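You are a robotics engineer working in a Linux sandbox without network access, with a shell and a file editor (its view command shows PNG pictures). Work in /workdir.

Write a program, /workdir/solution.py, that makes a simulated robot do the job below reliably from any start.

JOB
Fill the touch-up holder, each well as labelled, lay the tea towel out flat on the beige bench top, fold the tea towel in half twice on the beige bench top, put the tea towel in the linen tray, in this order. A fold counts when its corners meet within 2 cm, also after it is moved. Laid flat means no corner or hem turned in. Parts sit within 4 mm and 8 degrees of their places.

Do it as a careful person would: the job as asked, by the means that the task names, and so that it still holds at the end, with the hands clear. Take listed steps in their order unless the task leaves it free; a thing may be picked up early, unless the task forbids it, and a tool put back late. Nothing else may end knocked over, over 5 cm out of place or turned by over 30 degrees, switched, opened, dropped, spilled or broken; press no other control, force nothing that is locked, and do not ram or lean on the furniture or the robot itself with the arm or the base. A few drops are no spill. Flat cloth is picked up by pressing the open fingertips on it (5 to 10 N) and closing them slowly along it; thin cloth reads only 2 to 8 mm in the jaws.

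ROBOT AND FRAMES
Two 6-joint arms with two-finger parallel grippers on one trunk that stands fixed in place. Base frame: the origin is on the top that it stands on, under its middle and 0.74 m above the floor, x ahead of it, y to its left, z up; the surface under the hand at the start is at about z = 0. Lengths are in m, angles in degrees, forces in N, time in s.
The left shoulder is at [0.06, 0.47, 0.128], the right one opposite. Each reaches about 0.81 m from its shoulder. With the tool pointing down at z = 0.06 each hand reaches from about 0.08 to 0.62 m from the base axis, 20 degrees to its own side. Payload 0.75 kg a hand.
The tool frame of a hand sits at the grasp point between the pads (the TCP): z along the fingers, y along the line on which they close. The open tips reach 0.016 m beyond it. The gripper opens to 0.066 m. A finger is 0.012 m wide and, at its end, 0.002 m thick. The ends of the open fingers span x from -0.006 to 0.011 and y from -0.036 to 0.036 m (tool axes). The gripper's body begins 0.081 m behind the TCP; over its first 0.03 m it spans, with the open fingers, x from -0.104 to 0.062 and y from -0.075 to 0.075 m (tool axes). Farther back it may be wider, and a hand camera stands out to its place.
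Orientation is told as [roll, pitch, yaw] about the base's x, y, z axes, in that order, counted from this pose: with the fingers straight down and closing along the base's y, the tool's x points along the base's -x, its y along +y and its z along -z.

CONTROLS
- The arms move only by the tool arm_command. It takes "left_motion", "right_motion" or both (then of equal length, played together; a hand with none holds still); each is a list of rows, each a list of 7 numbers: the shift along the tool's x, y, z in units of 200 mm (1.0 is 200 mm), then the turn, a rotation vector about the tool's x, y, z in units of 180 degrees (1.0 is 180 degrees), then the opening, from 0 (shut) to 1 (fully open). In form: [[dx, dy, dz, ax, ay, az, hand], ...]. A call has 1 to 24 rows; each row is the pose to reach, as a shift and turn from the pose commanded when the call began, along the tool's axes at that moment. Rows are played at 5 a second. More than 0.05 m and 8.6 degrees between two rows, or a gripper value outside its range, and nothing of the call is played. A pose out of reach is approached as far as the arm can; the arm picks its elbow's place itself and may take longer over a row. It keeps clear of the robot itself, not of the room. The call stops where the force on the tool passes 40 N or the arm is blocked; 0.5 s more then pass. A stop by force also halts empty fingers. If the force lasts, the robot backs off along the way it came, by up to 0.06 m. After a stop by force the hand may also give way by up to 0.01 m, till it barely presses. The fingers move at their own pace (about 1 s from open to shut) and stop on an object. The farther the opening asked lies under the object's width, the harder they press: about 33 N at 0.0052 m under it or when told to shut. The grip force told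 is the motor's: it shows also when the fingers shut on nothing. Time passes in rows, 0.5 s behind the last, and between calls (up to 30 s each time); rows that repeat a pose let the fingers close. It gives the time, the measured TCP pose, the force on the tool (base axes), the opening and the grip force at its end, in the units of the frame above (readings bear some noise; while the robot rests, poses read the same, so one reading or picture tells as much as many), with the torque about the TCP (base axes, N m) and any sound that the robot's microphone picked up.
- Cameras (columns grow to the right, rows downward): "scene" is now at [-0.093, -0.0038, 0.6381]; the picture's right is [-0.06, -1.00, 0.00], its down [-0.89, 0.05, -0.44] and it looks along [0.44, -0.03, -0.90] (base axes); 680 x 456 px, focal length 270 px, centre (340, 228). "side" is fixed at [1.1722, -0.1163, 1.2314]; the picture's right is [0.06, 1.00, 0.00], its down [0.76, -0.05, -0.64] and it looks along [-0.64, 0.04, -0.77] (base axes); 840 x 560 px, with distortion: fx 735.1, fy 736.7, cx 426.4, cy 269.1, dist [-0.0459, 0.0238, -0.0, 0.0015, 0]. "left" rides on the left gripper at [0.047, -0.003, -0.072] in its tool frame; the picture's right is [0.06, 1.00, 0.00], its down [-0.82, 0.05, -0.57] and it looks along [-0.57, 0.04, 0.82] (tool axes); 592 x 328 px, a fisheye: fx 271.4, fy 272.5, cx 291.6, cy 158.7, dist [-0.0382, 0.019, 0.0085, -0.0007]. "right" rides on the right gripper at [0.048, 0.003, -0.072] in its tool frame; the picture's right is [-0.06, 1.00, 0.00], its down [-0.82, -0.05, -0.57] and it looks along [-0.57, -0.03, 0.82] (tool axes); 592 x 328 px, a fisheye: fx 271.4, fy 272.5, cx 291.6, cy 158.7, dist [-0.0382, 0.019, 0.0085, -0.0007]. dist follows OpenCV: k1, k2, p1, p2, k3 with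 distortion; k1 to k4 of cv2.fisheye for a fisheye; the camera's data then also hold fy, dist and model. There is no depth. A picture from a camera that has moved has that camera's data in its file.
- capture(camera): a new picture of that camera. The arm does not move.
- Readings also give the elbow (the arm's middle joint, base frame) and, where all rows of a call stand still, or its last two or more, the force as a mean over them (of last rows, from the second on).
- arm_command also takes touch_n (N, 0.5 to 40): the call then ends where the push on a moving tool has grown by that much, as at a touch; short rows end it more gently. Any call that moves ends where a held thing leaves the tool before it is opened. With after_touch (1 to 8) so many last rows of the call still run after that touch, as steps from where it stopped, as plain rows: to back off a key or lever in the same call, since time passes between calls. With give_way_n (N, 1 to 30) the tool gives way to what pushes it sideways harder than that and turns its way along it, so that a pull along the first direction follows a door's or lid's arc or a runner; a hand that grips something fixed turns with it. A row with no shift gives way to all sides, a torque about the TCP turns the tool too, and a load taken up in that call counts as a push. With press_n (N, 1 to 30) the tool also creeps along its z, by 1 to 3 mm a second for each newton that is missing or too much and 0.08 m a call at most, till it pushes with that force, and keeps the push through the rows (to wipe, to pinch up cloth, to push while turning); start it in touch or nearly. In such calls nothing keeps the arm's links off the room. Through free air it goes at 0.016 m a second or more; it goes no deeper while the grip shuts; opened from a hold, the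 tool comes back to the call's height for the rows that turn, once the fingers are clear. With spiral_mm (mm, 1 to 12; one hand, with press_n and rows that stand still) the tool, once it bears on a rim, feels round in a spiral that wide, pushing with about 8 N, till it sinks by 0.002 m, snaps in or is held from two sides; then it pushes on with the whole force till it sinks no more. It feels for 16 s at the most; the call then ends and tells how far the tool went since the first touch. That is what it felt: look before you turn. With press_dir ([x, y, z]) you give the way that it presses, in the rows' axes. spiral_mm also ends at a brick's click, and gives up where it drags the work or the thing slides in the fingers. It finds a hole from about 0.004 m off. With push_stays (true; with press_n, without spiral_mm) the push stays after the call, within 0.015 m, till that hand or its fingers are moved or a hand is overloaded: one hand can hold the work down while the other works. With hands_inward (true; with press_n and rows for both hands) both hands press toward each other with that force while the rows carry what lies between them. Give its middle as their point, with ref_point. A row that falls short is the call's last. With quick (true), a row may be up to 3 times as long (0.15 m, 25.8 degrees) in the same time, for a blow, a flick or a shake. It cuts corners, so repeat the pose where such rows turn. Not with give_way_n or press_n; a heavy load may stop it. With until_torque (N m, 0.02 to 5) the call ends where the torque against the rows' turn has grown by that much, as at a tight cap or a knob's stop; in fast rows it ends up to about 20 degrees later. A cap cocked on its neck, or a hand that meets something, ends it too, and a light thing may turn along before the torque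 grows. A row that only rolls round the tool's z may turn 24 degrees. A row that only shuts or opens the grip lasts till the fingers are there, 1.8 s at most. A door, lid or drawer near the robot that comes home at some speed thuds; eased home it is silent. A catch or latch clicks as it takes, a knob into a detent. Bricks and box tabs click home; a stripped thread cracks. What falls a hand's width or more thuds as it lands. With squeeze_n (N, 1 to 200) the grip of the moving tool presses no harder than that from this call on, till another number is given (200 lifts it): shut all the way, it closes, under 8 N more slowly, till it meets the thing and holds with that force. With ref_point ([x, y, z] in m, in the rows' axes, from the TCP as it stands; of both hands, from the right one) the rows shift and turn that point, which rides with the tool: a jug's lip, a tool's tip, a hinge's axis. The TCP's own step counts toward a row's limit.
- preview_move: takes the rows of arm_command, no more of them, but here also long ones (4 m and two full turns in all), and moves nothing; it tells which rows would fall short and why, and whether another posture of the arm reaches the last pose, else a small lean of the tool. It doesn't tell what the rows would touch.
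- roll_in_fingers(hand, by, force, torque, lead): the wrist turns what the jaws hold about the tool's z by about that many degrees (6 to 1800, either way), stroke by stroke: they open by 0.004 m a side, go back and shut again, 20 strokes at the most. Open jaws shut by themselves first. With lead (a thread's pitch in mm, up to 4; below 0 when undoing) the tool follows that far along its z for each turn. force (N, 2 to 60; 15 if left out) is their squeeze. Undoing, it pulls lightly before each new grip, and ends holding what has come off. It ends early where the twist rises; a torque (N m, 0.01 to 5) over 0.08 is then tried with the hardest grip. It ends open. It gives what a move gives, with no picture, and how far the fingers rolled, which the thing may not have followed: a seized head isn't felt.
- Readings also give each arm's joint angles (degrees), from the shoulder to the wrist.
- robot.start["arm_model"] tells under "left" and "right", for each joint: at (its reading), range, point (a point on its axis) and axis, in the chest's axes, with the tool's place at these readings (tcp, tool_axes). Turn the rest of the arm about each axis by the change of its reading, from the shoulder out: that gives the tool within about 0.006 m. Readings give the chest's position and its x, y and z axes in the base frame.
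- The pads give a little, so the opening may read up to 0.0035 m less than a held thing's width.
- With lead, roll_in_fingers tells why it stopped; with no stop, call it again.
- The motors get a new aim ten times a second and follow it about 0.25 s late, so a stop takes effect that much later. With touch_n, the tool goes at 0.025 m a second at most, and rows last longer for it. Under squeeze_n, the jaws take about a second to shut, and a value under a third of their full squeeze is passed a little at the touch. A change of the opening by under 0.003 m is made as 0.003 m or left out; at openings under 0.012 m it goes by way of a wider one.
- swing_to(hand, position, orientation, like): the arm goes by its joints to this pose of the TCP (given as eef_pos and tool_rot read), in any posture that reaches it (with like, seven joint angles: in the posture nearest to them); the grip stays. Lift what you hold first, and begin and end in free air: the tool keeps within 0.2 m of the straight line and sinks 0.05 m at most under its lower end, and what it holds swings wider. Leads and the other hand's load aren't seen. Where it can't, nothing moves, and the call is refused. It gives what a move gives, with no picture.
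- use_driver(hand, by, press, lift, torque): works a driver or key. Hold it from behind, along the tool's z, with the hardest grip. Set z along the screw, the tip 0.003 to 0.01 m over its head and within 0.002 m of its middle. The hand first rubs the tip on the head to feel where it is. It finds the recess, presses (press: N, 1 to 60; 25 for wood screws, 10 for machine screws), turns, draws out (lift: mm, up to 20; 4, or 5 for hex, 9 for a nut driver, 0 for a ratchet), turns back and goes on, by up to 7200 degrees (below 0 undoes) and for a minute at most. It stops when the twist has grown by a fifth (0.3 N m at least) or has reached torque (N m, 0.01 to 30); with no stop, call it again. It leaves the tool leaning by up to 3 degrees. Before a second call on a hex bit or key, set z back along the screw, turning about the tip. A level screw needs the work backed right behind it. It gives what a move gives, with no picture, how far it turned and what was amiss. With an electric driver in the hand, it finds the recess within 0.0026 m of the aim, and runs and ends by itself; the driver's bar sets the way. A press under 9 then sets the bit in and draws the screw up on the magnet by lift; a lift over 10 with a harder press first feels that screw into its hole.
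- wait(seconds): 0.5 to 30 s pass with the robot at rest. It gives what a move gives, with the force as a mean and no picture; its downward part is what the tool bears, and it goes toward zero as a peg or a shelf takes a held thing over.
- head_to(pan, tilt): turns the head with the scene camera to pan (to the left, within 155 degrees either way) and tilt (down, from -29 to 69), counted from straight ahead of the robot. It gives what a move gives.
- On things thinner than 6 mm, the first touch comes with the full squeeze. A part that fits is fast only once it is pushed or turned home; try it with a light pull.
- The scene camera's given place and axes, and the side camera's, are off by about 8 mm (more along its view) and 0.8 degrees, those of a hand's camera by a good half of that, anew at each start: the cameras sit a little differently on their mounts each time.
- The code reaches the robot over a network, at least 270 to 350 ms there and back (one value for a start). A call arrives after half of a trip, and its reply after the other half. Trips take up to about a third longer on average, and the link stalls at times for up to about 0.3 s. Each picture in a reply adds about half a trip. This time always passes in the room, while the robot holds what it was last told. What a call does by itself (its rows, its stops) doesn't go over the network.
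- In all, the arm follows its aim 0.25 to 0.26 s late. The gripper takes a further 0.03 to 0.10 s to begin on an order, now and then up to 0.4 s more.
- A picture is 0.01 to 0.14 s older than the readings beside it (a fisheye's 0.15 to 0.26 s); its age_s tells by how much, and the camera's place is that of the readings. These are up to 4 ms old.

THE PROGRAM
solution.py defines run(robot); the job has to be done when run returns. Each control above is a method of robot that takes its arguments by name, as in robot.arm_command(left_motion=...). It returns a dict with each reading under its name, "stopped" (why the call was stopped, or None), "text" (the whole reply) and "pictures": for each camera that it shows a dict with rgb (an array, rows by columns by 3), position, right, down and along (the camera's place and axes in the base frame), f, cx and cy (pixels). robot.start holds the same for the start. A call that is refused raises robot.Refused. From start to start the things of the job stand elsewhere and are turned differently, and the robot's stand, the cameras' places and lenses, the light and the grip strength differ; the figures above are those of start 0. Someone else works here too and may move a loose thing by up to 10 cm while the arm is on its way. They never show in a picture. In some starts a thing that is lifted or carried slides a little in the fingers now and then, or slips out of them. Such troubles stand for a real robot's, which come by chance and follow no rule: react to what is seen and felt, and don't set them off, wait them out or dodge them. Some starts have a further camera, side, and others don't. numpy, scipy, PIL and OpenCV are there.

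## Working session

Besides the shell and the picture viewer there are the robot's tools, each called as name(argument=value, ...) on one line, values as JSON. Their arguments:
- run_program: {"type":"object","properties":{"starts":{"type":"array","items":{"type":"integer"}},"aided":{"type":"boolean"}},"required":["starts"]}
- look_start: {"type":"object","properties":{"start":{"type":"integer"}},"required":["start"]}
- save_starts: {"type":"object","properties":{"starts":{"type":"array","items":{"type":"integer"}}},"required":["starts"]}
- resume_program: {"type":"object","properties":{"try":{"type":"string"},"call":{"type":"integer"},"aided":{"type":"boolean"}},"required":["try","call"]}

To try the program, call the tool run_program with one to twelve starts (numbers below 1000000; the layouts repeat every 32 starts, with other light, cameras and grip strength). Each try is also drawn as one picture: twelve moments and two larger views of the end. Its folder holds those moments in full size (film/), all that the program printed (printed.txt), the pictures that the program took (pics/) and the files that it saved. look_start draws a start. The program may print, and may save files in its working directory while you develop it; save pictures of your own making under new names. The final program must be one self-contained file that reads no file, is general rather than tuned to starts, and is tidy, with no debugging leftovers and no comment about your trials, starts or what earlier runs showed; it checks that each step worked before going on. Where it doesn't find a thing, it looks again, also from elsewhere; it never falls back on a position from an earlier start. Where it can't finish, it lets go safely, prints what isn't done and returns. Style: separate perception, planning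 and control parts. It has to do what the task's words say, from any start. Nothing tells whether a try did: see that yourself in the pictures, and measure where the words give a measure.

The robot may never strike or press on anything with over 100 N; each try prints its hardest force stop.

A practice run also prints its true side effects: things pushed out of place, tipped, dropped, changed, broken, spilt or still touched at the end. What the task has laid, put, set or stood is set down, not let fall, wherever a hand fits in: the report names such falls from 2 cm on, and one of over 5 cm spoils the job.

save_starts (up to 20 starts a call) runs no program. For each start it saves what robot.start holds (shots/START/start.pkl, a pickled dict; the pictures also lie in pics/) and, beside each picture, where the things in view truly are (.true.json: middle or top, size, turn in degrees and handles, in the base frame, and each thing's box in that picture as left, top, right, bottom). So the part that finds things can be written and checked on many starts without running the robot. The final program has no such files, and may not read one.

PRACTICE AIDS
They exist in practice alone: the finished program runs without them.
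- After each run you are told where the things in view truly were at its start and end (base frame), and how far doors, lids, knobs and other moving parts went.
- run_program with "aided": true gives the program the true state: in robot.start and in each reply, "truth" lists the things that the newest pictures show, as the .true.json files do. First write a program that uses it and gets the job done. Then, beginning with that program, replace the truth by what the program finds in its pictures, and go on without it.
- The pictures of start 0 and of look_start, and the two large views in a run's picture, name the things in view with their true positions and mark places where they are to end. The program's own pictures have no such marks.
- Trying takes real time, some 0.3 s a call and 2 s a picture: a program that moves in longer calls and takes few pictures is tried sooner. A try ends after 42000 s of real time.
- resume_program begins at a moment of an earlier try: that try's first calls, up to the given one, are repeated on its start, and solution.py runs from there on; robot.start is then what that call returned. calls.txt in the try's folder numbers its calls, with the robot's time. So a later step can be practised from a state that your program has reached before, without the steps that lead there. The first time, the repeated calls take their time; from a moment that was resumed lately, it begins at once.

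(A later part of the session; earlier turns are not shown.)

```bash
cd /workdir && cat src/30*.py src/31*.py
```

```text
# ======================================================================================
# Planning: where to look from, and how to take and set the containers
# ======================================================================================

SAFE_HEIGHT = 0.17
CAMERA_PLACE = np.array([0.0475, 0.0, -0.072])
CLEAR_SIGHT = unit([-0.35, 0.0, 0.94])


def parking_pose(kinematics):
    return Pose(np.array([0.31, kinematics.shoulder[1] * 1.03, 0.25]), pointing_down(0.0))


def looking_at(point, R, distance):
    """The tool pose from which the hand camera sees a point ahead of the fingertips."""
    return Pose(point - R @ (CAMERA_PLACE + distance * CLEAR_SIGHT), R)


def calibration_poses(kinematics, point, count):
    """Tool poses in varied postures from which a point is seen from above, as near as the arm can get."""
    def good(pose):
        sight = unit(placed(pose, CAMERA_PLACE) - point)
        return pose.p[2] > SAFE_HEIGHT and sight[2] > 0.56 and kinematics.margin(pose) > 0.05

    toward = kinematics.azimuth(point)
    poses = []
    for yaw, lean, aside in np.radians([(0, 0, 0), (60, 0, 0), (25, 25, 70), (0, -22, 0), (-25, 25, -70), (-60, 0, 0),
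                                        (0, 33, 0), (-50, 38, 0), (-85, 48, 0), (-20, 35, -20), (20, 35, 15),
                                        (50, 38, 0), (85, 48, 0), (0, 28, 0)]):
        R = pointing_down(toward + yaw, lean, toward + aside)
        poses += itertools.islice(filter(good, (looking_at(point, R, far) for far in np.arange(0.24, 0.55, 0.01))), 1)
    return poses[:count]


def arc(kinematics, start, goal, pieces=6, roll_delay=1.0):
    """Poses from start to goal along which the joints and the height change evenly; the roll may lag or lead."""
    first, last = kinematics.inverse(start), kinematics.inverse(goal)
    powers = np.array([1, 1, 1, 1, 1, roll_delay])
    return [raised(kinematics.forward(first + t ** powers * (last - first)), start.p[2] + t * (goal.p[2] - start.p[2]))
            for t in np.linspace(0, 1, pieces + 1)[1:-1]] + [goal]


def raised(pose, z):
    return Pose(at(pose.p, z), pose.R)


def skin(corners, spacing=0.008):
    """Points on the faces of a box-like solid with these eight corners."""
    grid = corners.reshape(2, 2, 2, 3)
    shares = [np.linspace(0, 1, int(length(np.diff(grid, axis=axis)).max() / spacing) + 2) for axis in range(3)]
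    mesh = box(*shares)
    mesh = mesh[((mesh == 0) | (mesh == 1)).any(axis=1)]
    u, v, w = (np.stack([1 - share, share], axis=1) for share in mesh.T)
    return np.einsum("ni,nj,nk,ijkd->nd", u, v, w, grid)


@functools.lru_cache(maxsize=64)
def hand_skin(gap):
    return np.vstack([skin(part, 0.007) for part in finger_parts(gap)] + [skin(part, 0.014) for part in hand_parts()])


class Obstacles:
    """Upright columns and the holder, which a hand has to keep clear of."""

    def __init__(self, arms, holder, containers):
        self.holder = holder
        columns = [(0.0, 0.0, POST_RADIUS + 0.008, 1.0), (0.0, 0.0, 0.06, 0.04)]
        for kinematics in arms:
            columns += [(*kinematics.shoulder[:2], *size) for size in ((FOOT_RADIUS, 0.075), (0.08, 0.11), (0.06, 0.18))]
        for kind, pose in containers.items():
            if stands(pose):
                columns += [(*pose.p[:2], radius, pose.p[2] + z + 0.002) for radius, z in profile(kind)[3::2]]
            else:
                along = placed(pose, np.linspace(0.1, 0.9, 5)[:, None] * kind.height * UP)
                columns += [(x, y, kind.radius + 0.003, z + kind.radius) for x, y, z in along]
        self.columns = np.array(columns)

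    def clearance(self, points):
        """The least distance of the points from any obstacle; below zero where they are inside one."""
        def distance(aside, above):
            return np.hypot(np.maximum(aside, 0), np.maximum(above, 0)) + np.minimum(np.maximum(aside, above), 0)

        columns = self.columns[length(self.columns[:, :2] - points[:, :2].mean(axis=0)) < 0.32]
        gaps = distance(length(points[:, None, :2] - columns[:, :2]) - columns[:, 2], points[:, 2:] - columns[:, 3])
        local = (points - self.holder.p) @ self.holder.R
        from_holder = distance((np.abs(local[:, :2]) - HOLDER_HALF).max(axis=1), local[:, 2] - HOLDER_TOP + 0.008)
        return min(gaps.min(initial=1.0), from_holder.min())


Grasp = namedtuple("Grasp", "pose gap clearance cost")
PAD_MIDDLE = np.array([0.003, 0.0, 0.0])
ENOUGH_CLEARANCE = 0.012
YAWS = np.radians(np.arange(-160, 161, 10))


def grip_height(kind):
    """As low as the well allows for a short container, and on the body for a bottle."""
    return max(0.047, kind.height - (0.042 if kind.bottle else 0.020))


def best_hand_pose(kinematics, obstacles, options, gap):
    """Of poses with their costs, the reachable one that leaves the hand the most room for its cost."""
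    points = hand_skin(gap)
    best = None
    for pose, cost in sorted(options, key=lambda option: option[1]):
        if best and cost >= best.cost:
            break
        if min(kinematics.margin(pose), kinematics.margin(raised(pose, SAFE_HEIGHT + 0.015))) > 0.03:
            clearance = min(obstacles.clearance(placed(pose, points)), 4 * placed(pose, points)[:, 2].min())
            cost += max(ENOUGH_CLEARANCE - clearance, 0.0)
            if best is None or cost < best.cost:
                best = Grasp(pose, gap, clearance, cost)
    return best


def tool_for(held, bottom, R):
    """The tool pose near orientation R that holds the container upright with its bottom at a point."""
    axis = R @ held.R[:, 2]
    upright = turn(unit(np.cross(axis, UP)) * np.arccos(np.clip(axis[2], -1, 1))) @ R
    return Pose(bottom - upright @ held.p, upright)


def plan_setting(kinematics, obstacles, kind, held, bottom):
    """How to stand a held container at a point and let go of it."""
    azimuth = kinematics.azimuth(bottom)
    options = [(tool_for(held, bottom, pointing_down(azimuth + yaw)), 0.002 * abs(yaw)) for yaw in YAWS]
    return best_hand_pose(kinematics, obstacles, options, 2 * kind.radius + 0.009)


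def plan_grasp(kinematics, obstacles, kind, container, seat):
    """How to take a standing container from above, with a lean that also suits its seat."""
    point = placed(container, grip_height(kind) * UP)
    azimuth = kinematics.azimuth(point)
    options = []
    for lean in np.radians([0, 10, -10, 20, -20]):
        poses = [Pose(point - R @ PAD_MIDDLE, R) for R in (pointing_down(azimuth + yaw, lean) for yaw in YAWS)]
        setting = plan_setting(kinematics, obstacles, kind, relative(poses[0], container), seat.p)
        if setting is not None:
            cost = 0.012 * abs(lean) + setting.cost
            options += [(pose, cost + 0.001 * abs(yaw)) for pose, yaw in zip(poses, YAWS)]
    return best_hand_pose(kinematics, obstacles, options, min(FULL_GAP, 2 * kind.radius + 0.016))


def free_spot(kinematics, obstacles):
    """A place on the bench, handy for the arm, with room round it."""
    spots = Chart((0.22, 0.14), (0.34, 0.46), 0.02).places.reshape(-1, 2)
    room = [min(obstacles.clearance(at([spot], 0.01)), 0.09) for spot in spots]
    return at(spots[np.argmax(room - 0.1 * np.abs(length(spots - kinematics.shoulder[:2]) - 0.3))], 0.0)


def plan_righting(kinematics, obstacles, kind, container):
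    """How to take a lying container: leaning, so that it can be stood up, or else from straight above."""
    point = placed(container, min(grip_height(kind), kind.height - 0.016) * UP)
    toward_bottom, spot = heading(-container.R[:, 2]), free_spot(kinematics, obstacles)
    gap = min(FULL_GAP, 2 * kind.radius + 0.016)
    options = []
    for lean, flip in itertools.product(np.radians([0, 30, 40, 50]), (0.0, np.pi)):
        R = pointing_down(toward_bottom + flip, lean, toward_bottom)
        pose = Pose(point - R @ PAD_MIDDLE, R)
        lowest = placed(pose, hand_skin(gap))[:, 2].min() - (point[2] - kind.radius)
        pose = raised(pose, pose.p[2] + max(0.004 - lowest, 0.0))
        setting = plan_setting(kinematics, obstacles, kind, relative(pose, container), spot)
        if lean == 0:
            options.append((pose, 0.015))
        elif setting is not None and setting.clearance > 0.008 and pose.p[2] < point[2] + 0.01:
            options.append((pose, setting.cost))
    return best_hand_pose(kinematics, obstacles, options, gap)


def plan_setting_aside(kinematics, obstacles, kind, held):
    """How to leave a held container on the bench: standing, or else lying with its cap toward the arm."""
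    spot = free_spot(kinematics, obstacles)
    if abs(held.R[2, 2]) > 0.3:
        return plan_setting(kinematics, obstacles, kind, held, spot)
    lying = lying_pose(kind, at(spot, kind.radius), kinematics.azimuth(spot) + np.pi)
    tool = compose(lying, relative(held, flat_pose((0.0, 0.0))))
    rolls = (turn(lying.R[:, 2] * angle) for angle in np.radians(np.arange(0, 360, 5)))
    tool = min((Pose(lying.p + R @ (tool.p - lying.p), R @ tool.R) for R in rolls), key=lambda pose: pose.R[2, 2])
    return best_hand_pose(kinematics, obstacles, [(tool, 0.0)], 2 * kind.radius + 0.012)


def plan_crossing(kinematics, obstacles, points, start, goal):
    """A route up from start and across to above goal, as low as the points of the hand and its load allow."""
    def route_at(z, roll_delay):
        top = raised(start, max(z, start.p[2]))
        return [top] + arc(kinematics, top, raised(goal, z), 24, roll_delay)

    def room(route):
        return min(0.022, *(obstacles.clearance(placed(pose, points)) for pose in route))

    highest = max(0.22, goal.p[2])
    roll_delay = max((1.0, 4.0, 0.25), key=lambda delay: room(route_at(highest, delay)))
    best = room(route_at(highest, roll_delay))
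    routes = (route_at(z, roll_delay) for z in np.append(np.arange(goal.p[2], highest, 0.01), highest))
    return next(route for route in routes if room(route) > best - 0.002)[::2]


# ======================================================================================
# Planning: where the hands go with the towel
# ======================================================================================

Hand = namedtuple("Hand", "kinematics pose")
LEAST_ROOM = 0.008
HOVER = 0.035


class Room(Obstacles):
    """The filled holder, the tray and the robot's stand; lane is the y of the free way between holder and tray."""

    def __init__(self, arms, holder, tray):
        super().__init__(arms, holder, {kind: seat_in(holder, kind) for kind in KINDS})
        self.tray = tray
        self.holder_edge = holder_parts(holder)[0][:, 1].min()
        self.lane = (self.holder_edge + tray_parts(tray)[0][:, 1].max()) / 2 - 0.005

    def clearance(self, points):
        local = (points - self.tray.p) @ self.tray.R
        from_rim = np.abs((np.abs(local[:, :2]) - TRAY_HALF).max(axis=1)) - 0.002
        from_tray = np.hypot(np.maximum(from_rim, 0), np.maximum(local[:, 2] - TRAY_HEIGHT, 0))
        return min(super().clearance(points), from_tray.min())

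    def in_tray(self, points, inset=0.0):
        local = (at(points, 0.0) - self.tray.p) @ self.tray.R
        return (np.abs(local[..., :2]) < TRAY_HALF - inset).all(axis=-1)

    def for_hand(self, kinematics, pose, gap):
        """The clearance of a hand from the obstacles, of its body from the bench and of its arm from the post."""
        return min(self.clearance(placed(pose, hand_skin(round(gap, 3)))),
                   placed(pose, np.vstack(hand_parts()))[:, 2].min(),
                   length(link_points(kinematics, pose)[:, :2]).min() - POST_RADIUS - 0.05)

    def for_route(self, kinematics, route, gap=0.0, margin=0.05):
        """The least clearance along a route; below zero where the arm cannot follow it."""
        if min(kinematics.margin(pose) for pose in route) < margin:
            return -1.0
        if np.abs(np.diff([kinematics.inverse(pose)[5] for pose in route])).max(initial=0.0) > np.pi:
            return -1.0
        return min(self.for_hand(kinematics, pose, gap) for pose in route)


def link_points(kinematics, pose):
    elbow, wrist, _ = kinematics.links(kinematics.inverse(pose))
    return np.vstack([np.linspace(kinematics.shoulder, elbow, 6), np.linspace(elbow, wrist, 7)])


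@functools.lru_cache(maxsize=1)
def hand_tree():
    return cKDTree(hand_skin(0.04))


def apart(a, b):
    """How far two hands and their arms are from each other, up to a few centimetres."""
    def from_hand(points, hand, reach):
        return min(hand_tree().query((points - hand.pose.p) @ hand.pose.R, distance_upper_bound=reach)[0].min(), reach)

    links_a, links_b = link_points(*a), link_points(*b)
    return min(from_hand(placed(a.pose, hand_skin(0.04)[::3]), b, 0.06),
               from_hand(links_a, b, 0.11) - 0.05, from_hand(links_b, a, 0.11) - 0.05,
               length(links_a[:, None] - links_b).min() - 0.10)


def reaching(kinematics, tip, R):
    """The pose with the fingertips at a point, leaning outward from orientation R as little as the reach allows."""
    axis = at(-left_of(direction(kinematics.azimuth(tip))), 0.0)
    poses = [tool_at(tip, R)]
    for lean in np.arange(0.03, 1.9, 0.03):
        if kinematics.margin(poses[-1]) > 0.13:
            return poses[-1]
        poses.append(tool_at(tip, turn(axis * lean) @ R))
    return max(poses, key=kinematics.margin)


def in_steps(poses, step=0.04):
    """The way from the first pose through the others, in short steps."""
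    steps = []
    for a, b in zip(poses, poses[1:]):
        count = int(max(length(b.p - a.p) / step, length(turn_between(a.R, b.R)) / 0.25)) + 1
        steps += [blend(a, b, t) for t in np.arange(1, count + 1) / count]
    return steps


def plan_transfer(room, hand, goal, gap, other):
    """A route for an empty hand over the cloth and the obstacles, clear of the other hand."""
    kinematics, start = hand

    def lifted(pose, height):
        return reaching(kinematics, at(tip_of(pose), max(height, tip_of(pose)[2])), pose.R)

    def over(height, detour):
        top, end = lifted(start, height), lifted(moved(goal, at(unit(goal.p - other.pose.p) * detour, 0.0)), height)
        first, last = kinematics.inverse(top), kinematics.inverse(end)
        return [kinematics.forward(joints) for joints in np.linspace(first, last, 9)] + [blend(end, goal, 0.5), goal]

    def clearance(route):
        return min(0.035, *(room.for_hand(kinematics, pose, gap) for pose in route[1:-2]),
                   *(apart(Hand(kinematics, pose), other) + 0.01 for pose in route[1:]))

    if length((goal.p - start.p)[:2]) < 0.06 and length(turn_between(start.R, goal.R)) < 0.5:
        return [raised(start, max(start.p[2], min(goal.p[2], start.p[2] + 0.03))), goal]
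    best = None
    for height, detour in itertools.product((0.11, 0.15, 0.20), (0.0, 0.04, 0.08)):
        route = over(height, detour)
        free = clearance(route)
        if best is None or free > best[0] + 0.003:
            best = (free, route)
        if free >= 0.035:
            break
    if best[0] < 0.02: log('   tight transfer %.3f' % best[0])  # dev
    return best[1]


def pinch_poses(kinematics, room, spot, across, gap, slack=0):
    """Poses with both fingertips at the height of a spot, closing along a direction give or take some degrees.

    They come with their costs, the cheapest first.
    """
    azimuth = kinematics.azimuth(spot)
    options = []
    for skew, flip, lean in itertools.product(range(-slack, slack + 1, 15), (-90, 90), range(-35, 36, 5)):
        yaw = heading(across) + np.radians(skew + flip)
        cost = np.radians(1.5 * abs(skew) + abs(lean)) + 0.05 * abs(wrap(yaw - azimuth))
        options.append((cost, tool_at(spot, pointing_down(yaw, np.radians(lean)))))
    for cost, pose in sorted(options, key=lambda option: option[0]):
        if room.for_route(kinematics, [pose, moved(pose, 0.06 * UP)], gap, margin=0.11) > LEAST_ROOM:
            yield cost, pose


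def plan_pinch(kinematics, room, spot, across, gap, slack=0, other=None):
    """The best pose for a pinch, or None."""
    poses = (pose for _, pose in pinch_poses(kinematics, room, spot, across, gap, slack))
    return next((pose for pose in poses if other is None or apart(Hand(kinematics, pose), other) > 0.015), None)


def plan_look(kinematics, room, point, yaw, distance):
    """A pose at about this yaw from which the hand camera sees a point from above, or None."""
    azimuth = kinematics.azimuth(point)
    poses = (looking_at(point, pointing_down(yaw, lean, azimuth), distance) for lean in np.arange(0.0, 1.1, 0.04))
    return next((pose for pose in poses if room.for_route(kinematics, [pose], FULL_GAP, margin=0.08) > 0.02), None)


def holding_route(hand, tips, turned=0.0):
    """Upright poses that take the fingertips through some points while the hand's yaw changes by an angle."""
    kinematics, start = hand
    corners = np.vstack([tip_of(start), tips])
    points = np.vstack([np.linspace(a, b, 4)[1:] for a, b in zip(corners, corners[1:])])
    first, last = kinematics.azimuth(corners[0]), kinematics.azimuth(corners[-1])
    roll = wrap(yaw_of(start.R) - first)
    rolls = np.linspace(roll, np.clip(roll + turned - wrap(last - first), -2.6, 2.6), len(points) + 1)[1:]
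    return [reaching(kinematics, point, pointing_down(kinematics.azimuth(point) + roll))
            for point, roll in zip(points, rolls)]


def pair_routes(hands, middles, shares=None, span=None):
    """Routes for the left and the right hand on which their middle goes through some points.

    By the given share of the way at each point, the line between them is turned to run along y.
    """
    line = tip_of(hands[0].pose) - tip_of(hands[1].pose)
    turned = 0.0 if shares is None else wrap(np.pi / 2 - heading(line))
    shares = np.zeros(len(middles)) if shares is None else np.array(shares)
    halves = at(direction(heading(line) + turned * shares) * (span or length(line[:2])) / 2, 0.0)
    return [holding_route(hand, np.array(middles) + side * halves, turned) for hand, side in zip(hands, (1, -1))]


def plan_hem_lift(room, hands, way):
    """Routes that raise a held hem to where it hangs free, ready to be laid out toward +x (way 1) or -x (way -1)."""
    middle = (tip_of(hands[0].pose) + tip_of(hands[1].pose))[:2] / 2
    shares, heights = np.array([0.15, 0.4, 0.8, 1.0]), np.array([0.08, 0.17, 0.28, 0.33])
    options = []
    for x in (0.125, 0.145, 0.17) if way > 0 else (0.49, 0.47, 0.44):
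        middles = at(middle + shares[:, None] * ([x, room.lane] - middle), heights)
        options.append(pair_routes(hands, middles, [0.1, 0.4, 0.9, 1.0]))
        if all(room.for_route(hand.kinematics, route[-3:]) > 0.02 for hand, route in zip(hands, options[-1])):
            break
    return options[-1]


def hem_lay(start, way):
    """The points through which the middle of a hanging hem goes as the towel is laid out behind it."""
    return [at(start[:2] + [way * along, 0.0], z)
            for along, z in ((0.0, 0.275), (0.10, 0.20), (0.20, 0.10), (0.265, 0.045), (0.295, 0.032))]


Fold = namedtuple("Fold", "hang inset gap press least_gap end_x tilts")
FIRST_FOLD = Fold(hang=0.130, inset=0.014, gap=0.042, press=6, least_gap=0.001, end_x=0.210, tilts=[(14, 45)])
SECOND_FOLD = Fold(hang=0.200, inset=0.012, gap=0.048, press=8, least_gap=0.0032, end_x=0.178,
                   tilts=[(30, 30), (38, 30), (46, 30)])
FoldPlan = namedtuple("FoldPlan", "pinches base lift lay")


def edge_frame(xy, z, way, tilt=0.0):
    """The frame of a held edge that travels along a way, with the hands leaning ahead of it."""
    return Pose(at(xy, z), about_z(heading(way)) @ about_y(tilt))


def fold_frames(fold, end, first_tilt, last_tilt):
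    """Frames for a fold's edge from where the cloth hangs free to where it lies, after being drawn toward -x."""
    way, hang = np.array([-1.0, 0.0]), fold.hang
    course = [(hang + 0.11, hang + 0.018, 0.0), (hang + 0.07, hang - 0.008, 0.0), (hang - 0.02, hang - 0.045, 0.3),
              (0.04, 0.038, 1.0), (0.012, 0.017, 1.0), (0.0, 0.011, 1.0)]
    return [edge_frame(end - before * way, z, way, np.radians(first_tilt + share * (last_tilt - first_tilt)))
            for before, z, share in course]


def plan_fold(arms, room, fold, spots, end_y):
    """How both hands pinch a fold's line at two spots (left, right), lift it and lay it down; None if they cannot."""
    line, middle = unit(spots[0] - spots[1])[:2], spots.mean(axis=0)
    base = edge_frame(middle, middle[2], left_of(line))
    options = [list(pinch_poses(kinematics, room, spot, left_of(line), fold.gap))
               for kinematics, spot in zip(arms, spots)]
    for tilts, nearer in itertools.product(fold.tilts, (0.0, 0.015)):
        lay = fold_frames(fold, np.array([fold.end_x - nearer, end_y]), *tilts)
        hanging = moved(lay[0], 0.012 * UP)
        lift = [raised(base, 0.03), Pose(at(middle, hanging.p[2]), blend(base, hanging, 0.3).R), hanging]
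        frames = [base] + in_steps([base] + lift + lay, 0.08)
        routes = []
        for kinematics, poses in zip(arms, options):
            own = ((cost, [compose(frame, relative(base, pose)) for frame in frames]) for cost, pose in poses)
            routes.append([(cost, route) for cost, route in own if room.for_route(kinematics, route) > LEAST_ROOM])
        for (_, left), (_, right) in sorted(itertools.product(*routes), key=lambda pair: pair[0][0] + pair[1][0]):
            if all(apart(Hand(arms[0], a), Hand(arms[1], b)) > 0.02 for a, b in zip(left, right)):
                log('   fold plan', tilts, nearer, [np.degrees([np.arccos(-g.R[2, 2]), yaw_of(g.R)]).round() for g in (left[0], right[0])], 'room', [round(room.for_route(k, r), 3) for k, r in zip(arms, (left, right))], 'margin', [round(min(map(k.margin, r)), 2) for k, r in zip(arms, (left, right))])  # dev
                return FoldPlan((left[0], right[0]), base, in_steps(lift), in_steps(lay))
    return None


def place_for_second_fold(room):
    """Where the once-folded towel lies best: along x, and far enough from the holder for the left hand to lean."""
    return flat_pose((0.31, min(-0.02, room.holder_edge - 0.21)), np.pi)


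def plan_slide(kinematics, now, goal, contact):
    """Poses for shut fingers that rest on a point of a flat piece and take it along from one pose to another."""
    frames = [now] + in_steps([now, goal], 0.05)
    points = [placed(frame, at(contact * (1 + 0.02 * i / len(frames)), 0.003)) for i, frame in enumerate(frames)]
    turned = np.linspace(0, turn_between(now.R, goal.R)[2], len(frames))
    first, last = kinematics.azimuth(points[0]), kinematics.azimuth(points[-1])
    yaw = first + wrap(last - first - turned[-1]) / 2
    return [reaching(kinematics, point, pointing_down(yaw + angle)) for point, angle in zip(points, turned)]


SCOOP_GAP = 0.04
SCOOP_TILT = np.radians(45)
Scoop = namedtuple("Scoop", "before under shut")


def plan_scoop(kinematics, room, nose, outward):
    """How the lower finger slides on the bench under a fold's edge and the upper one shuts on it; or None."""
    yaw = min((heading(outward) + side * np.pi / 2 for side in (-1, 1)),
              key=lambda yaw: abs(wrap(yaw - kinematics.azimuth(nose))))
    R = pointing_down(yaw, SCOOP_TILT, heading(-outward))
    to_lower_tip = -np.sign(R[2, 1]) * R[:, 1] * SCOOP_GAP / 2
    before, under = (tool_at(at(nose + ahead * outward, 0.0) - to_lower_tip, R) for ahead in (0.02, -0.022))
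    fits = room.for_route(kinematics, [moved(before, 0.06 * UP), before, under], SCOOP_GAP, margin=0.1) > 0.012
    return Scoop(before, under, moved(under, to_lower_tip)) if fits else None


def plan_carry(hand, tray, outward):
    """Routes that lift a scooped packet, take it beyond the tray's far rim, and lay it in over that rim."""
    kinematics, start = hand
    nose, hang, way = tip_of(start)[:2], SECOND_FOLD.hang, -tray.R[:2, 0]
    hold = relative(edge_frame(nose, tip_of(start)[2], outward, SCOOP_TILT), start)
    rim = tray.p[:2] - TRAY_HALF[0] * way

    def pose(xy, z, way):
        poses = [compose(edge_frame(xy, z, way, tilt), hold) for tilt in np.radians(np.arange(22, 61, 4))]
        return next((pose for pose in poses if kinematics.margin(moved(pose, 0.02 * UP)) > 0.1), poses[-1])

    high = hang + 0.075
    lift = [moved(start, 0.025 * UP)] + [pose(nose - back * outward, z, outward)
                                         for back, z in ((0.03, 0.12), (0.09, hang), (0.11, high))]
    course = [(-0.045, hang + 0.012), (0.02, hang + 0.012), (0.055, hang - 0.003), (0.085, hang - 0.038),
              (0.107, hang - 0.072), (0.14, hang - 0.095), (0.2, 0.056), (TRAY_HALF[0] + 0.088, 0.022)]
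    return lift, pose(rim - 0.045 * way, high, way), [pose(rim + inside * way, z, way) for inside, z in course]
```

```bash
cd /workdir && cat src/40*.py src/41*.py
```

```text
# ======================================================================================
# Control: moving the arms and taking pictures
# ======================================================================================

ROW_TIME = 0.2
MAX_ROWS = 24
MAX_STEP = 0.045
MAX_TURN = np.radians(8.0)


class Trouble(Exception):
    """A step could not be done."""


class Arm:
    """One arm's latest readings and the pose that it was last told to take."""

    def __init__(self, side, reply):
        self.side = side
        self.kinematics = Kinematics(side)
        self.note(reply)
        self.command, self.command_known = self.read, False
        self.told_gap = min(self.gap, FULL_GAP)
        self.mount = None

    def note(self, reply):
        def reading(name):
            return np.array(reply[self.side + "_" + name], float)

        R = Rotation.from_euler("xyz", reading("tool_rot"), degrees=True).as_matrix() @ FINGERS_DOWN
        self.read = Pose(reading("eef_pos"), R)
        self.angles = reading("joint angles")
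        self.joints = self.kinematics.from_readings(self.angles)
        self.gap = float(reading("finger_gap"))
        self.force, self.torque = reading("contact_force"), reading("ft_torque")

    @property
    def pose(self):
        """Where the tool truly is."""
        return self.kinematics.true_pose(self.read, self.joints)

    @property
    def aim(self):
        """Where the tool would truly be if it followed its command exactly."""
        return self.kinematics.true_pose(self.command, self.kinematics.inverse(self.command))

    @property
    def tip(self):
        return tip_of(self.pose)

    @property
    def down(self):
        """The way down in the axes of the next call's rows."""
        return (-UP @ self.command.R).tolist()

    def parts(self):
        return arm_parts(self.kinematics, self.joints + self.kinematics.joint_errors, self.gap)

    def rows(self, poses, gaps):
        steps = [relative(self.command, pose) for pose in poses]
        return [[*(step.p / 0.2).tolist(), *(Rotation.from_matrix(step.R).as_rotvec() / np.pi).tolist(),
                 float(np.clip(gap / FULL_GAP, 0, 1))] for step, gap in zip(steps, gaps)]


def timed(routes, speed):
    """Poses, one a row, along routes of equally many corners that are to be travelled together."""
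    def rows_needed(a, b):
        return max(length(b.p - a.p) / min(speed * ROW_TIME, MAX_STEP), length(turn_between(a.R, b.R)) / MAX_TURN)

    needs = np.max([[rows_needed(a, b) for a, b in zip(route, route[1:])] for route in routes], axis=0)
    reached = np.append(0.0, np.cumsum(needs + 1e-6))
    count = int(np.ceil(reached[-1]))
    places = np.interp(np.arange(1, count + 1) / count * reached[-1], reached, np.arange(len(reached)))
    legs = np.minimum(places.astype(int), len(needs) - 1)
    return [[blend(route[leg], route[leg + 1], place - leg) for leg, place in zip(legs, places)] for route in routes]


class Rig:
    """The robot's controls, in true poses."""

    def __init__(self, robot):
        self.robot = robot
        self.left, self.right = self.arms = [Arm(side, robot.start) for side in ("left", "right")]
        self.head_camera = None
        self.bench_colours = defaultdict(list)
        DEV['robot'] = robot; DEV['rig'] = self  # dev

    def call(self, control, **arguments):
        DEV['calls'] += 1  # dev
        try:
            reply = getattr(self.robot, control)(**arguments)
        except self.robot.Refused as refusal:
            log('   REFUSED', control, refusal)  # dev
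            raise Trouble(f"the robot refused a call: {refusal}") from None
        if "left_eef_pos" in reply:
            for arm in self.arms:
                arm.note(reply)
        DEV['t'] = reply.get('t', DEV['t']); DEV['reply'] = reply  # dev
        if reply.get('truth'): DEV.setdefault('truth', {}).update({t['name']: t for t in reply['truth']})  # dev
        if reply['stopped']: log('   stopped:', reply['stopped'])  # dev
        return reply

    def play(self, tracks, gaps, **options):
        """Plays each arm's poses (as read) with its openings; returns why it stopped early, if it did."""
        count = len(next(iter(tracks.values())))
        size = int(np.ceil(count / np.ceil(count / MAX_ROWS)))
        for first in range(0, count, size):
            part = slice(first, first + size)
            motions = {arm.side + "_motion": arm.rows(poses[part], gaps[arm][part]) for arm, poses in tracks.items()}
            reply = self.call("arm_command", **motions, **options)
            stopped = reply["stopped"] or next((key for key in reply if "out of reach" in key), None)
            if stopped and not reply["stopped"]: log('   SHORT', stopped, reply[stopped])  # dev
            for arm, poses in tracks.items():
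                arm.command, arm.told_gap = poses[part][-1], gaps[arm][part][-1]
                if stopped or "press_n" in options:
                    arm.command, arm.command_known = arm.read, False
            if stopped:
                return stopped
        return None

    def travel(self, routes, speed=0.22, gap=None, rest=0, **options):
        """Takes each arm through its true poses; rest rows at the end stand still."""
        tracks = timed([[arm.command] + [arm.kinematics.read_pose(pose) for pose in route]
                        for arm, route in routes.items()], speed)
        tracks = {arm: track + track[-1:] * rest for arm, track in zip(routes, tracks)}
        gaps = {arm: [arm.told_gap if gap is None else gap] * len(track) for arm, track in tracks.items()}
        return self.play(tracks, gaps, **options)

    def move(self, arm, *route, **options):
        return self.travel({arm: route}, **options)

    def shift(self, arm, offset, **options):
        """Moves the command by an offset in base axes."""
        aim = arm.aim
        return self.move(arm, Pose(aim.p + offset, aim.R), **options)

    def home_in(self, arm, goal, **options):
        """Moves so that the tool itself comes to the goal, if it trails its command as it does now."""
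        aim, pose = arm.aim, arm.pose
        return self.move(arm, Pose(goal.p + aim.p - pose.p, aim.R @ pose.R.T @ goal.R), **options)

    def grip(self, arms, gap, rows=1, **options):
        """Takes the fingers to a gap, evenly over some rows."""
        gaps = {arm: np.linspace(min(arm.gap, FULL_GAP), gap, rows + 1)[1:] for arm in arms}
        return self.play({arm: [arm.command] * rows for arm in arms}, gaps, **options)

    def swing(self, arm, pose):
        """Goes to a nearby pose by the joints, which also makes the command known again."""
        read = arm.kinematics.read_pose(pose)
        orientation = Rotation.from_matrix(read.R @ FINGERS_DOWN).as_euler("xyz", degrees=True)
        stopped = self.call("swing_to", hand=arm.side, position=read.p.tolist(), orientation=orientation.tolist(),
                            like=arm.angles.tolist())["stopped"]
        arm.command, arm.command_known = (arm.read, False) if stopped else (read, True)
        return stopped

    def regain_command(self, arm):
        if not arm.command_known:
            with contextlib.suppress(Trouble):
                self.swing(arm, arm.aim)

    def capture(self, camera):
        return View(self.call("capture", camera=camera)["pictures"][camera])

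    def _balanced(self, view, camera, bare_bench):
        """Sets a view's colours by the bench in it if that lies bare, or else by the camera's earlier pictures."""
        earlier = self.bench_colours[camera]
        bench = bench_colour_in(view) if bare_bench or not earlier else None
        if bench is None:
            bench = np.median(earlier or [BENCH_COLOUR], axis=0)
        else:
            earlier.append(bench)
        balance(view, bench)
        DEV['view'] = view  # dev
        return view

    def look(self, arm, bare_bench=True):
        """A picture from an arm's hand camera, with the robot's own parts marked as in the way."""
        view = self.capture(arm.side)
        view.pose = compose(arm.pose, arm.mount or relative(arm.read, view.given))
        block(view, [placed(arm.pose, part) for part in finger_parts(arm.gap)], margin=4)
        block(view, self.other(arm).parts())
        return self._balanced(view, arm.side, bare_bench)

    def overview(self, bare_bench=True):
        """A picture from the head camera, with the arms marked as in the way."""
        view = self.capture("scene")
        view.pose = self.head_camera or view.given
        block(view, self.left.parts() + self.right.parts())
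        return self._balanced(view, "scene", bare_bench)

    def other(self, arm):
        return self.right if arm is self.left else self.left


# ======================================================================================
# Control: touching, pinching and laying cloth
# ======================================================================================

EMPTY_GAP = 0.0009


class ClothHands:
    """The moves of the two hands on cloth."""

    def __init__(self, rig):
        self.rig, self.room = rig, None

    @staticmethod
    def hand(arm):
        return Hand(arm.kinematics, arm.aim)

    def both(self):
        return [self.hand(arm) for arm in self.rig.arms]

    def go_to(self, arm, goal, gap):
        route = plan_transfer(self.room, self.hand(arm), goal, max(gap, arm.gap), self.hand(self.rig.other(arm)))
        stopped = self.rig.move(arm, *route, gap=gap, rest=2)
        self.rig.regain_command(arm)
        if stopped:
            raise Trouble(f"the {arm.side} arm was stopped on its way")

    def park(self, *arms):
        for arm in sorted(arms, key=lambda arm: arm.kinematics.mirror * arm.tip[1]):
            goal = parking_pose(arm.kinematics)
            if length(arm.aim.p - goal.p) > 0.03:
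                self.go_to(arm, goal, FULL_GAP)

    def rise(self, arms, height):
        self.rig.travel({arm: [moved(arm.aim, height * UP)] for arm in arms}, speed=0.1, rest=1)
        for arm in arms:
            self.rig.regain_command(arm)

    # Taking hold

    def touch(self, arm, goal):
        """Comes down from over the goal till the fingertips bear."""
        self.rig.home_in(arm, moved(goal, 0.018 * UP), speed=0.05)
        self.rig.home_in(arm, moved(goal, -0.012 * UP), touch_n=5)

    def touch_exactly(self, arm, goal):
        """Touches down, and again while the fingers are off the goal along the line on which they close."""
        across, shift = goal.R[:, 1], np.zeros(3)
        for attempt in range(4):
            self.touch(arm, moved(goal, shift))
            miss = (arm.tip - tip_of(goal)) @ across
            log('   touch', arm.side, 'miss %.1f' % (miss * 1000), ((arm.tip - tip_of(goal)) * 1000).round(1))  # dev
            if abs(miss) < 0.0018 + 0.0005 * attempt or attempt == 3:
                return
            shift -= 0.8 * miss * across
            self.rise([arm], HOVER)

    def press(self, arm, force, tilt=0.0):
        """Presses the fingertips down, after tilting the line between them by an angle; the push stays."""
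        goal = pivoted(arm.command, tip_of(arm.command), np.append(np.zeros(3), tilt * self.tilt_axis(arm.command)))
        self.rig.play({arm: [goal] * 3}, {arm: [arm.told_gap] * 3}, press_n=force, press_dir=arm.down, push_stays=True)

    @staticmethod
    def tilt_axis(pose):
        return unit(np.cross(pose.R[:, 1], UP))

    def level(self, arm, force):
        """Presses, and tilts the hand till both fingertips bear about alike."""
        step, limits, nudge = 0.0, {}, np.radians(0.35)
        hist = []  # dev
        for attempt in range(7):
            self.press(arm, force, step)
            tilt = np.arcsin(arm.pose.R[2, 1])
            lopsided = -(arm.torque @ self.tilt_axis(arm.pose)) / max(arm.force[2], 3.0) / (arm.gap / 2)
            hist.append('%.2f/%.2f/%.0f' % (np.degrees(tilt), lopsided, arm.force[2]))  # dev
            side, step = np.sign(lopsided), 0.0
            if abs(lopsided) < 0.5:
                if arm.force[2] <= 0.5 * force:
                    continue
                if abs(tilt) < 0.02:
                    break
            limits[side] = tilt
            if len(limits) == 2:
                step = -side * np.clip(np.ptp(list(limits.values())) / 2, 0.002, 0.008)
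            else:
                step = -side * max(tilt * side + 0.5 * nudge, nudge * (1 + 0.5 * attempt))
        log('   level', arm.side, *hist, 'at', arm.tip)  # dev

    def shut(self, arms, force):
        """Closes the fingers slowly along the cloth while they press on it."""
        for _ in range(5):
            rows = max(1, int(max(arm.gap for arm in arms) / 0.004))
            way = dict(press_dir=arms[0].down) if len(arms) == 1 else {}
            if not self.rig.grip(arms, 0.0, rows=rows, press_n=force, **way):
                return

    def spread(self, arms, gap, force):
        """Opens the fingers while they press on the cloth, which smooths it between them."""
        way = dict(press_dir=arms[0].down) if len(arms) == 1 else {}
        self.rig.grip(arms, gap, rows=9, press_n=force, **way)

    # Moving with the cloth

    def check_hold(self, arms):
        if any(arm.gap < EMPTY_GAP for arm in arms):
            raise Trouble("the towel slipped out of the fingers")

    def carry(self, routes, speed, rest=0):
        """Takes holding hands along their routes."""
        stopped = self.rig.travel(routes, speed=speed, rest=rest)
        self.check_hold(routes)
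        if stopped:
            raise Trouble("an arm was stopped with the towel")

    def carry_pair(self, routes, speed, rest=0):
        self.carry(dict(zip(self.rig.arms, routes)), speed, rest)

    def lay(self, routes):
        """Takes holding hands through their poses one by one, making up for how far they sag."""
        for poses in zip(*routes.values()):
            sags = [np.clip(arm.aim.p[2] - arm.pose.p[2], -0.005, 0.025) for arm in routes]
            self.carry({arm: [moved(pose, sag * UP)] for arm, pose, sag in zip(routes, poses, sags)}, speed=0.08)
            log('     lay', *[(arm.tip * 1000).round() for arm in routes], 'want z %.0f' % (tip_of(poses[0])[2] * 1000), *[arm.gap for arm in routes])  # dev

    def pull_taut(self, step, longest):
        """Draws the holding hands apart till the cloth holds them back, and eases off; returns their span."""
        left, right = self.rig.arms
        lags = []
        spans = []  # dev
        while length(left.tip - right.tip) < longest and len(lags) < 25:
            outward = at(unit((left.tip - right.tip)[:2]), 0.0)
            self.carry_pair([[moved(left.aim, step * outward)], [moved(right.aim, -step * outward)]], 0.03, rest=1)
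            lags.append((left.command.p - left.read.p - right.command.p + right.read.p) @ outward)
            spans.append(length(left.tip - right.tip))  # dev
            if len(lags) > 2 and lags[-1] - min(lags[1:][-5:]) > 0.9 * step:
                self.carry_pair([[moved(left.aim, -0.002 * outward)], [moved(right.aim, 0.002 * outward)]], 0.03)
                break
        log('   pull', np.round(spans, 3), np.round(lags, 4) * 1000, left.gap, right.gap)  # dev
        return length(left.tip - right.tip)

    def slide(self, routes, force):
        """Sets shut fingers on the cloth at the start of their routes and drags it along."""
        for arm, route in routes.items():
            self.go_to(arm, moved(route[0], HOVER * UP), 0.0)
        for arm, route in routes.items():
            self.touch(arm, route[0])
        misses = {arm: arm.tip - tip_of(route[0]) for arm, route in routes.items()}
        for poses in list(zip(*routes.values()))[1:]:
            steps = {arm: [moved(pose, at(misses[arm], arm.tip[2] - tip_of(pose)[2]))] for arm, pose in zip(routes, poses)}
            if self.rig.travel(steps, speed=0.06, press_n=force):
                raise Trouble("an arm was stopped while it slid the towel")
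        self.rise(list(routes), 0.04)

    def scoop(self, arm, scoop):
        """Slides the lower finger under a fold's edge and shuts the upper one onto it."""
        self.go_to(arm, moved(scoop.before, HOVER * UP), SCOOP_GAP)
        self.touch(arm, scoop.before)
        self.rig.grip([arm], SCOOP_GAP, rows=3, press_n=2, press_dir=arm.down)
        shares = np.arange(1, 9) / 8
        ahead = at(scoop.under.p - arm.pose.p, 0.0)
        self.rig.play({arm: [moved(arm.command, share * ahead) for share in shares]}, {arm: [SCOOP_GAP] * 8},
                      press_n=2, press_dir=arm.down)
        log('   under', ((arm.pose.p - scoop.under.p) * 1000).round(1))  # dev
        self.rig.play({arm: [moved(arm.command, share * (scoop.shut.p - scoop.under.p)) for share in shares]},
                      {arm: SCOOP_GAP * (1 - shares)})
        self.rig.grip([arm], 0.0, rows=3)

    # Letting go

    def let_go(self, arms):
        self.rig.grip(arms, 0.05, rows=4)
        self.rise(arms, 0.08)

    def slip_off(self, arm, aside=0.0):
        """Lets go of a fold's edge that lies on the bench, and draws the fingers out of it."""
        self.rig.regain_command(arm)
        self.rig.move(arm, moved(arm.aim, 0.012 * UP), speed=0.01, gap=0.04)
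        self.rig.move(arm, moved(arm.aim, aside - 0.04 * arm.aim.R[:, 2]), speed=0.04, rest=1)

    def give_up_hold(self):
        """Lowers whatever the hands still hold onto the lane, and lets go."""
        shut = [arm for arm in self.rig.arms if arm.told_gap == 0]
        routes = {}
        for arm in shut:
            if arm.tip[2] > 0.06 and arm.gap > EMPTY_GAP:
                self.rig.regain_command(arm)
                lane = self.room.lane
                place = np.clip(arm.tip[:2], [0.2, lane - 0.2], [0.4, lane + 0.18])
                routes[arm] = holding_route(self.hand(arm), [at(place, max(0.7 * arm.tip[2], 0.06)), at(place, 0.05)])
        if routes:
            self.rig.travel(routes, speed=0.12)
        if shut:
            self.rig.travel({arm: [moved(arm.aim, 0.012 * UP)] for arm in shut}, speed=0.01, gap=0.04)
        self.rise([arm for arm in self.rig.arms if arm.tip[2] < 0.08] or shut or self.rig.arms[:1], 0.05)
```

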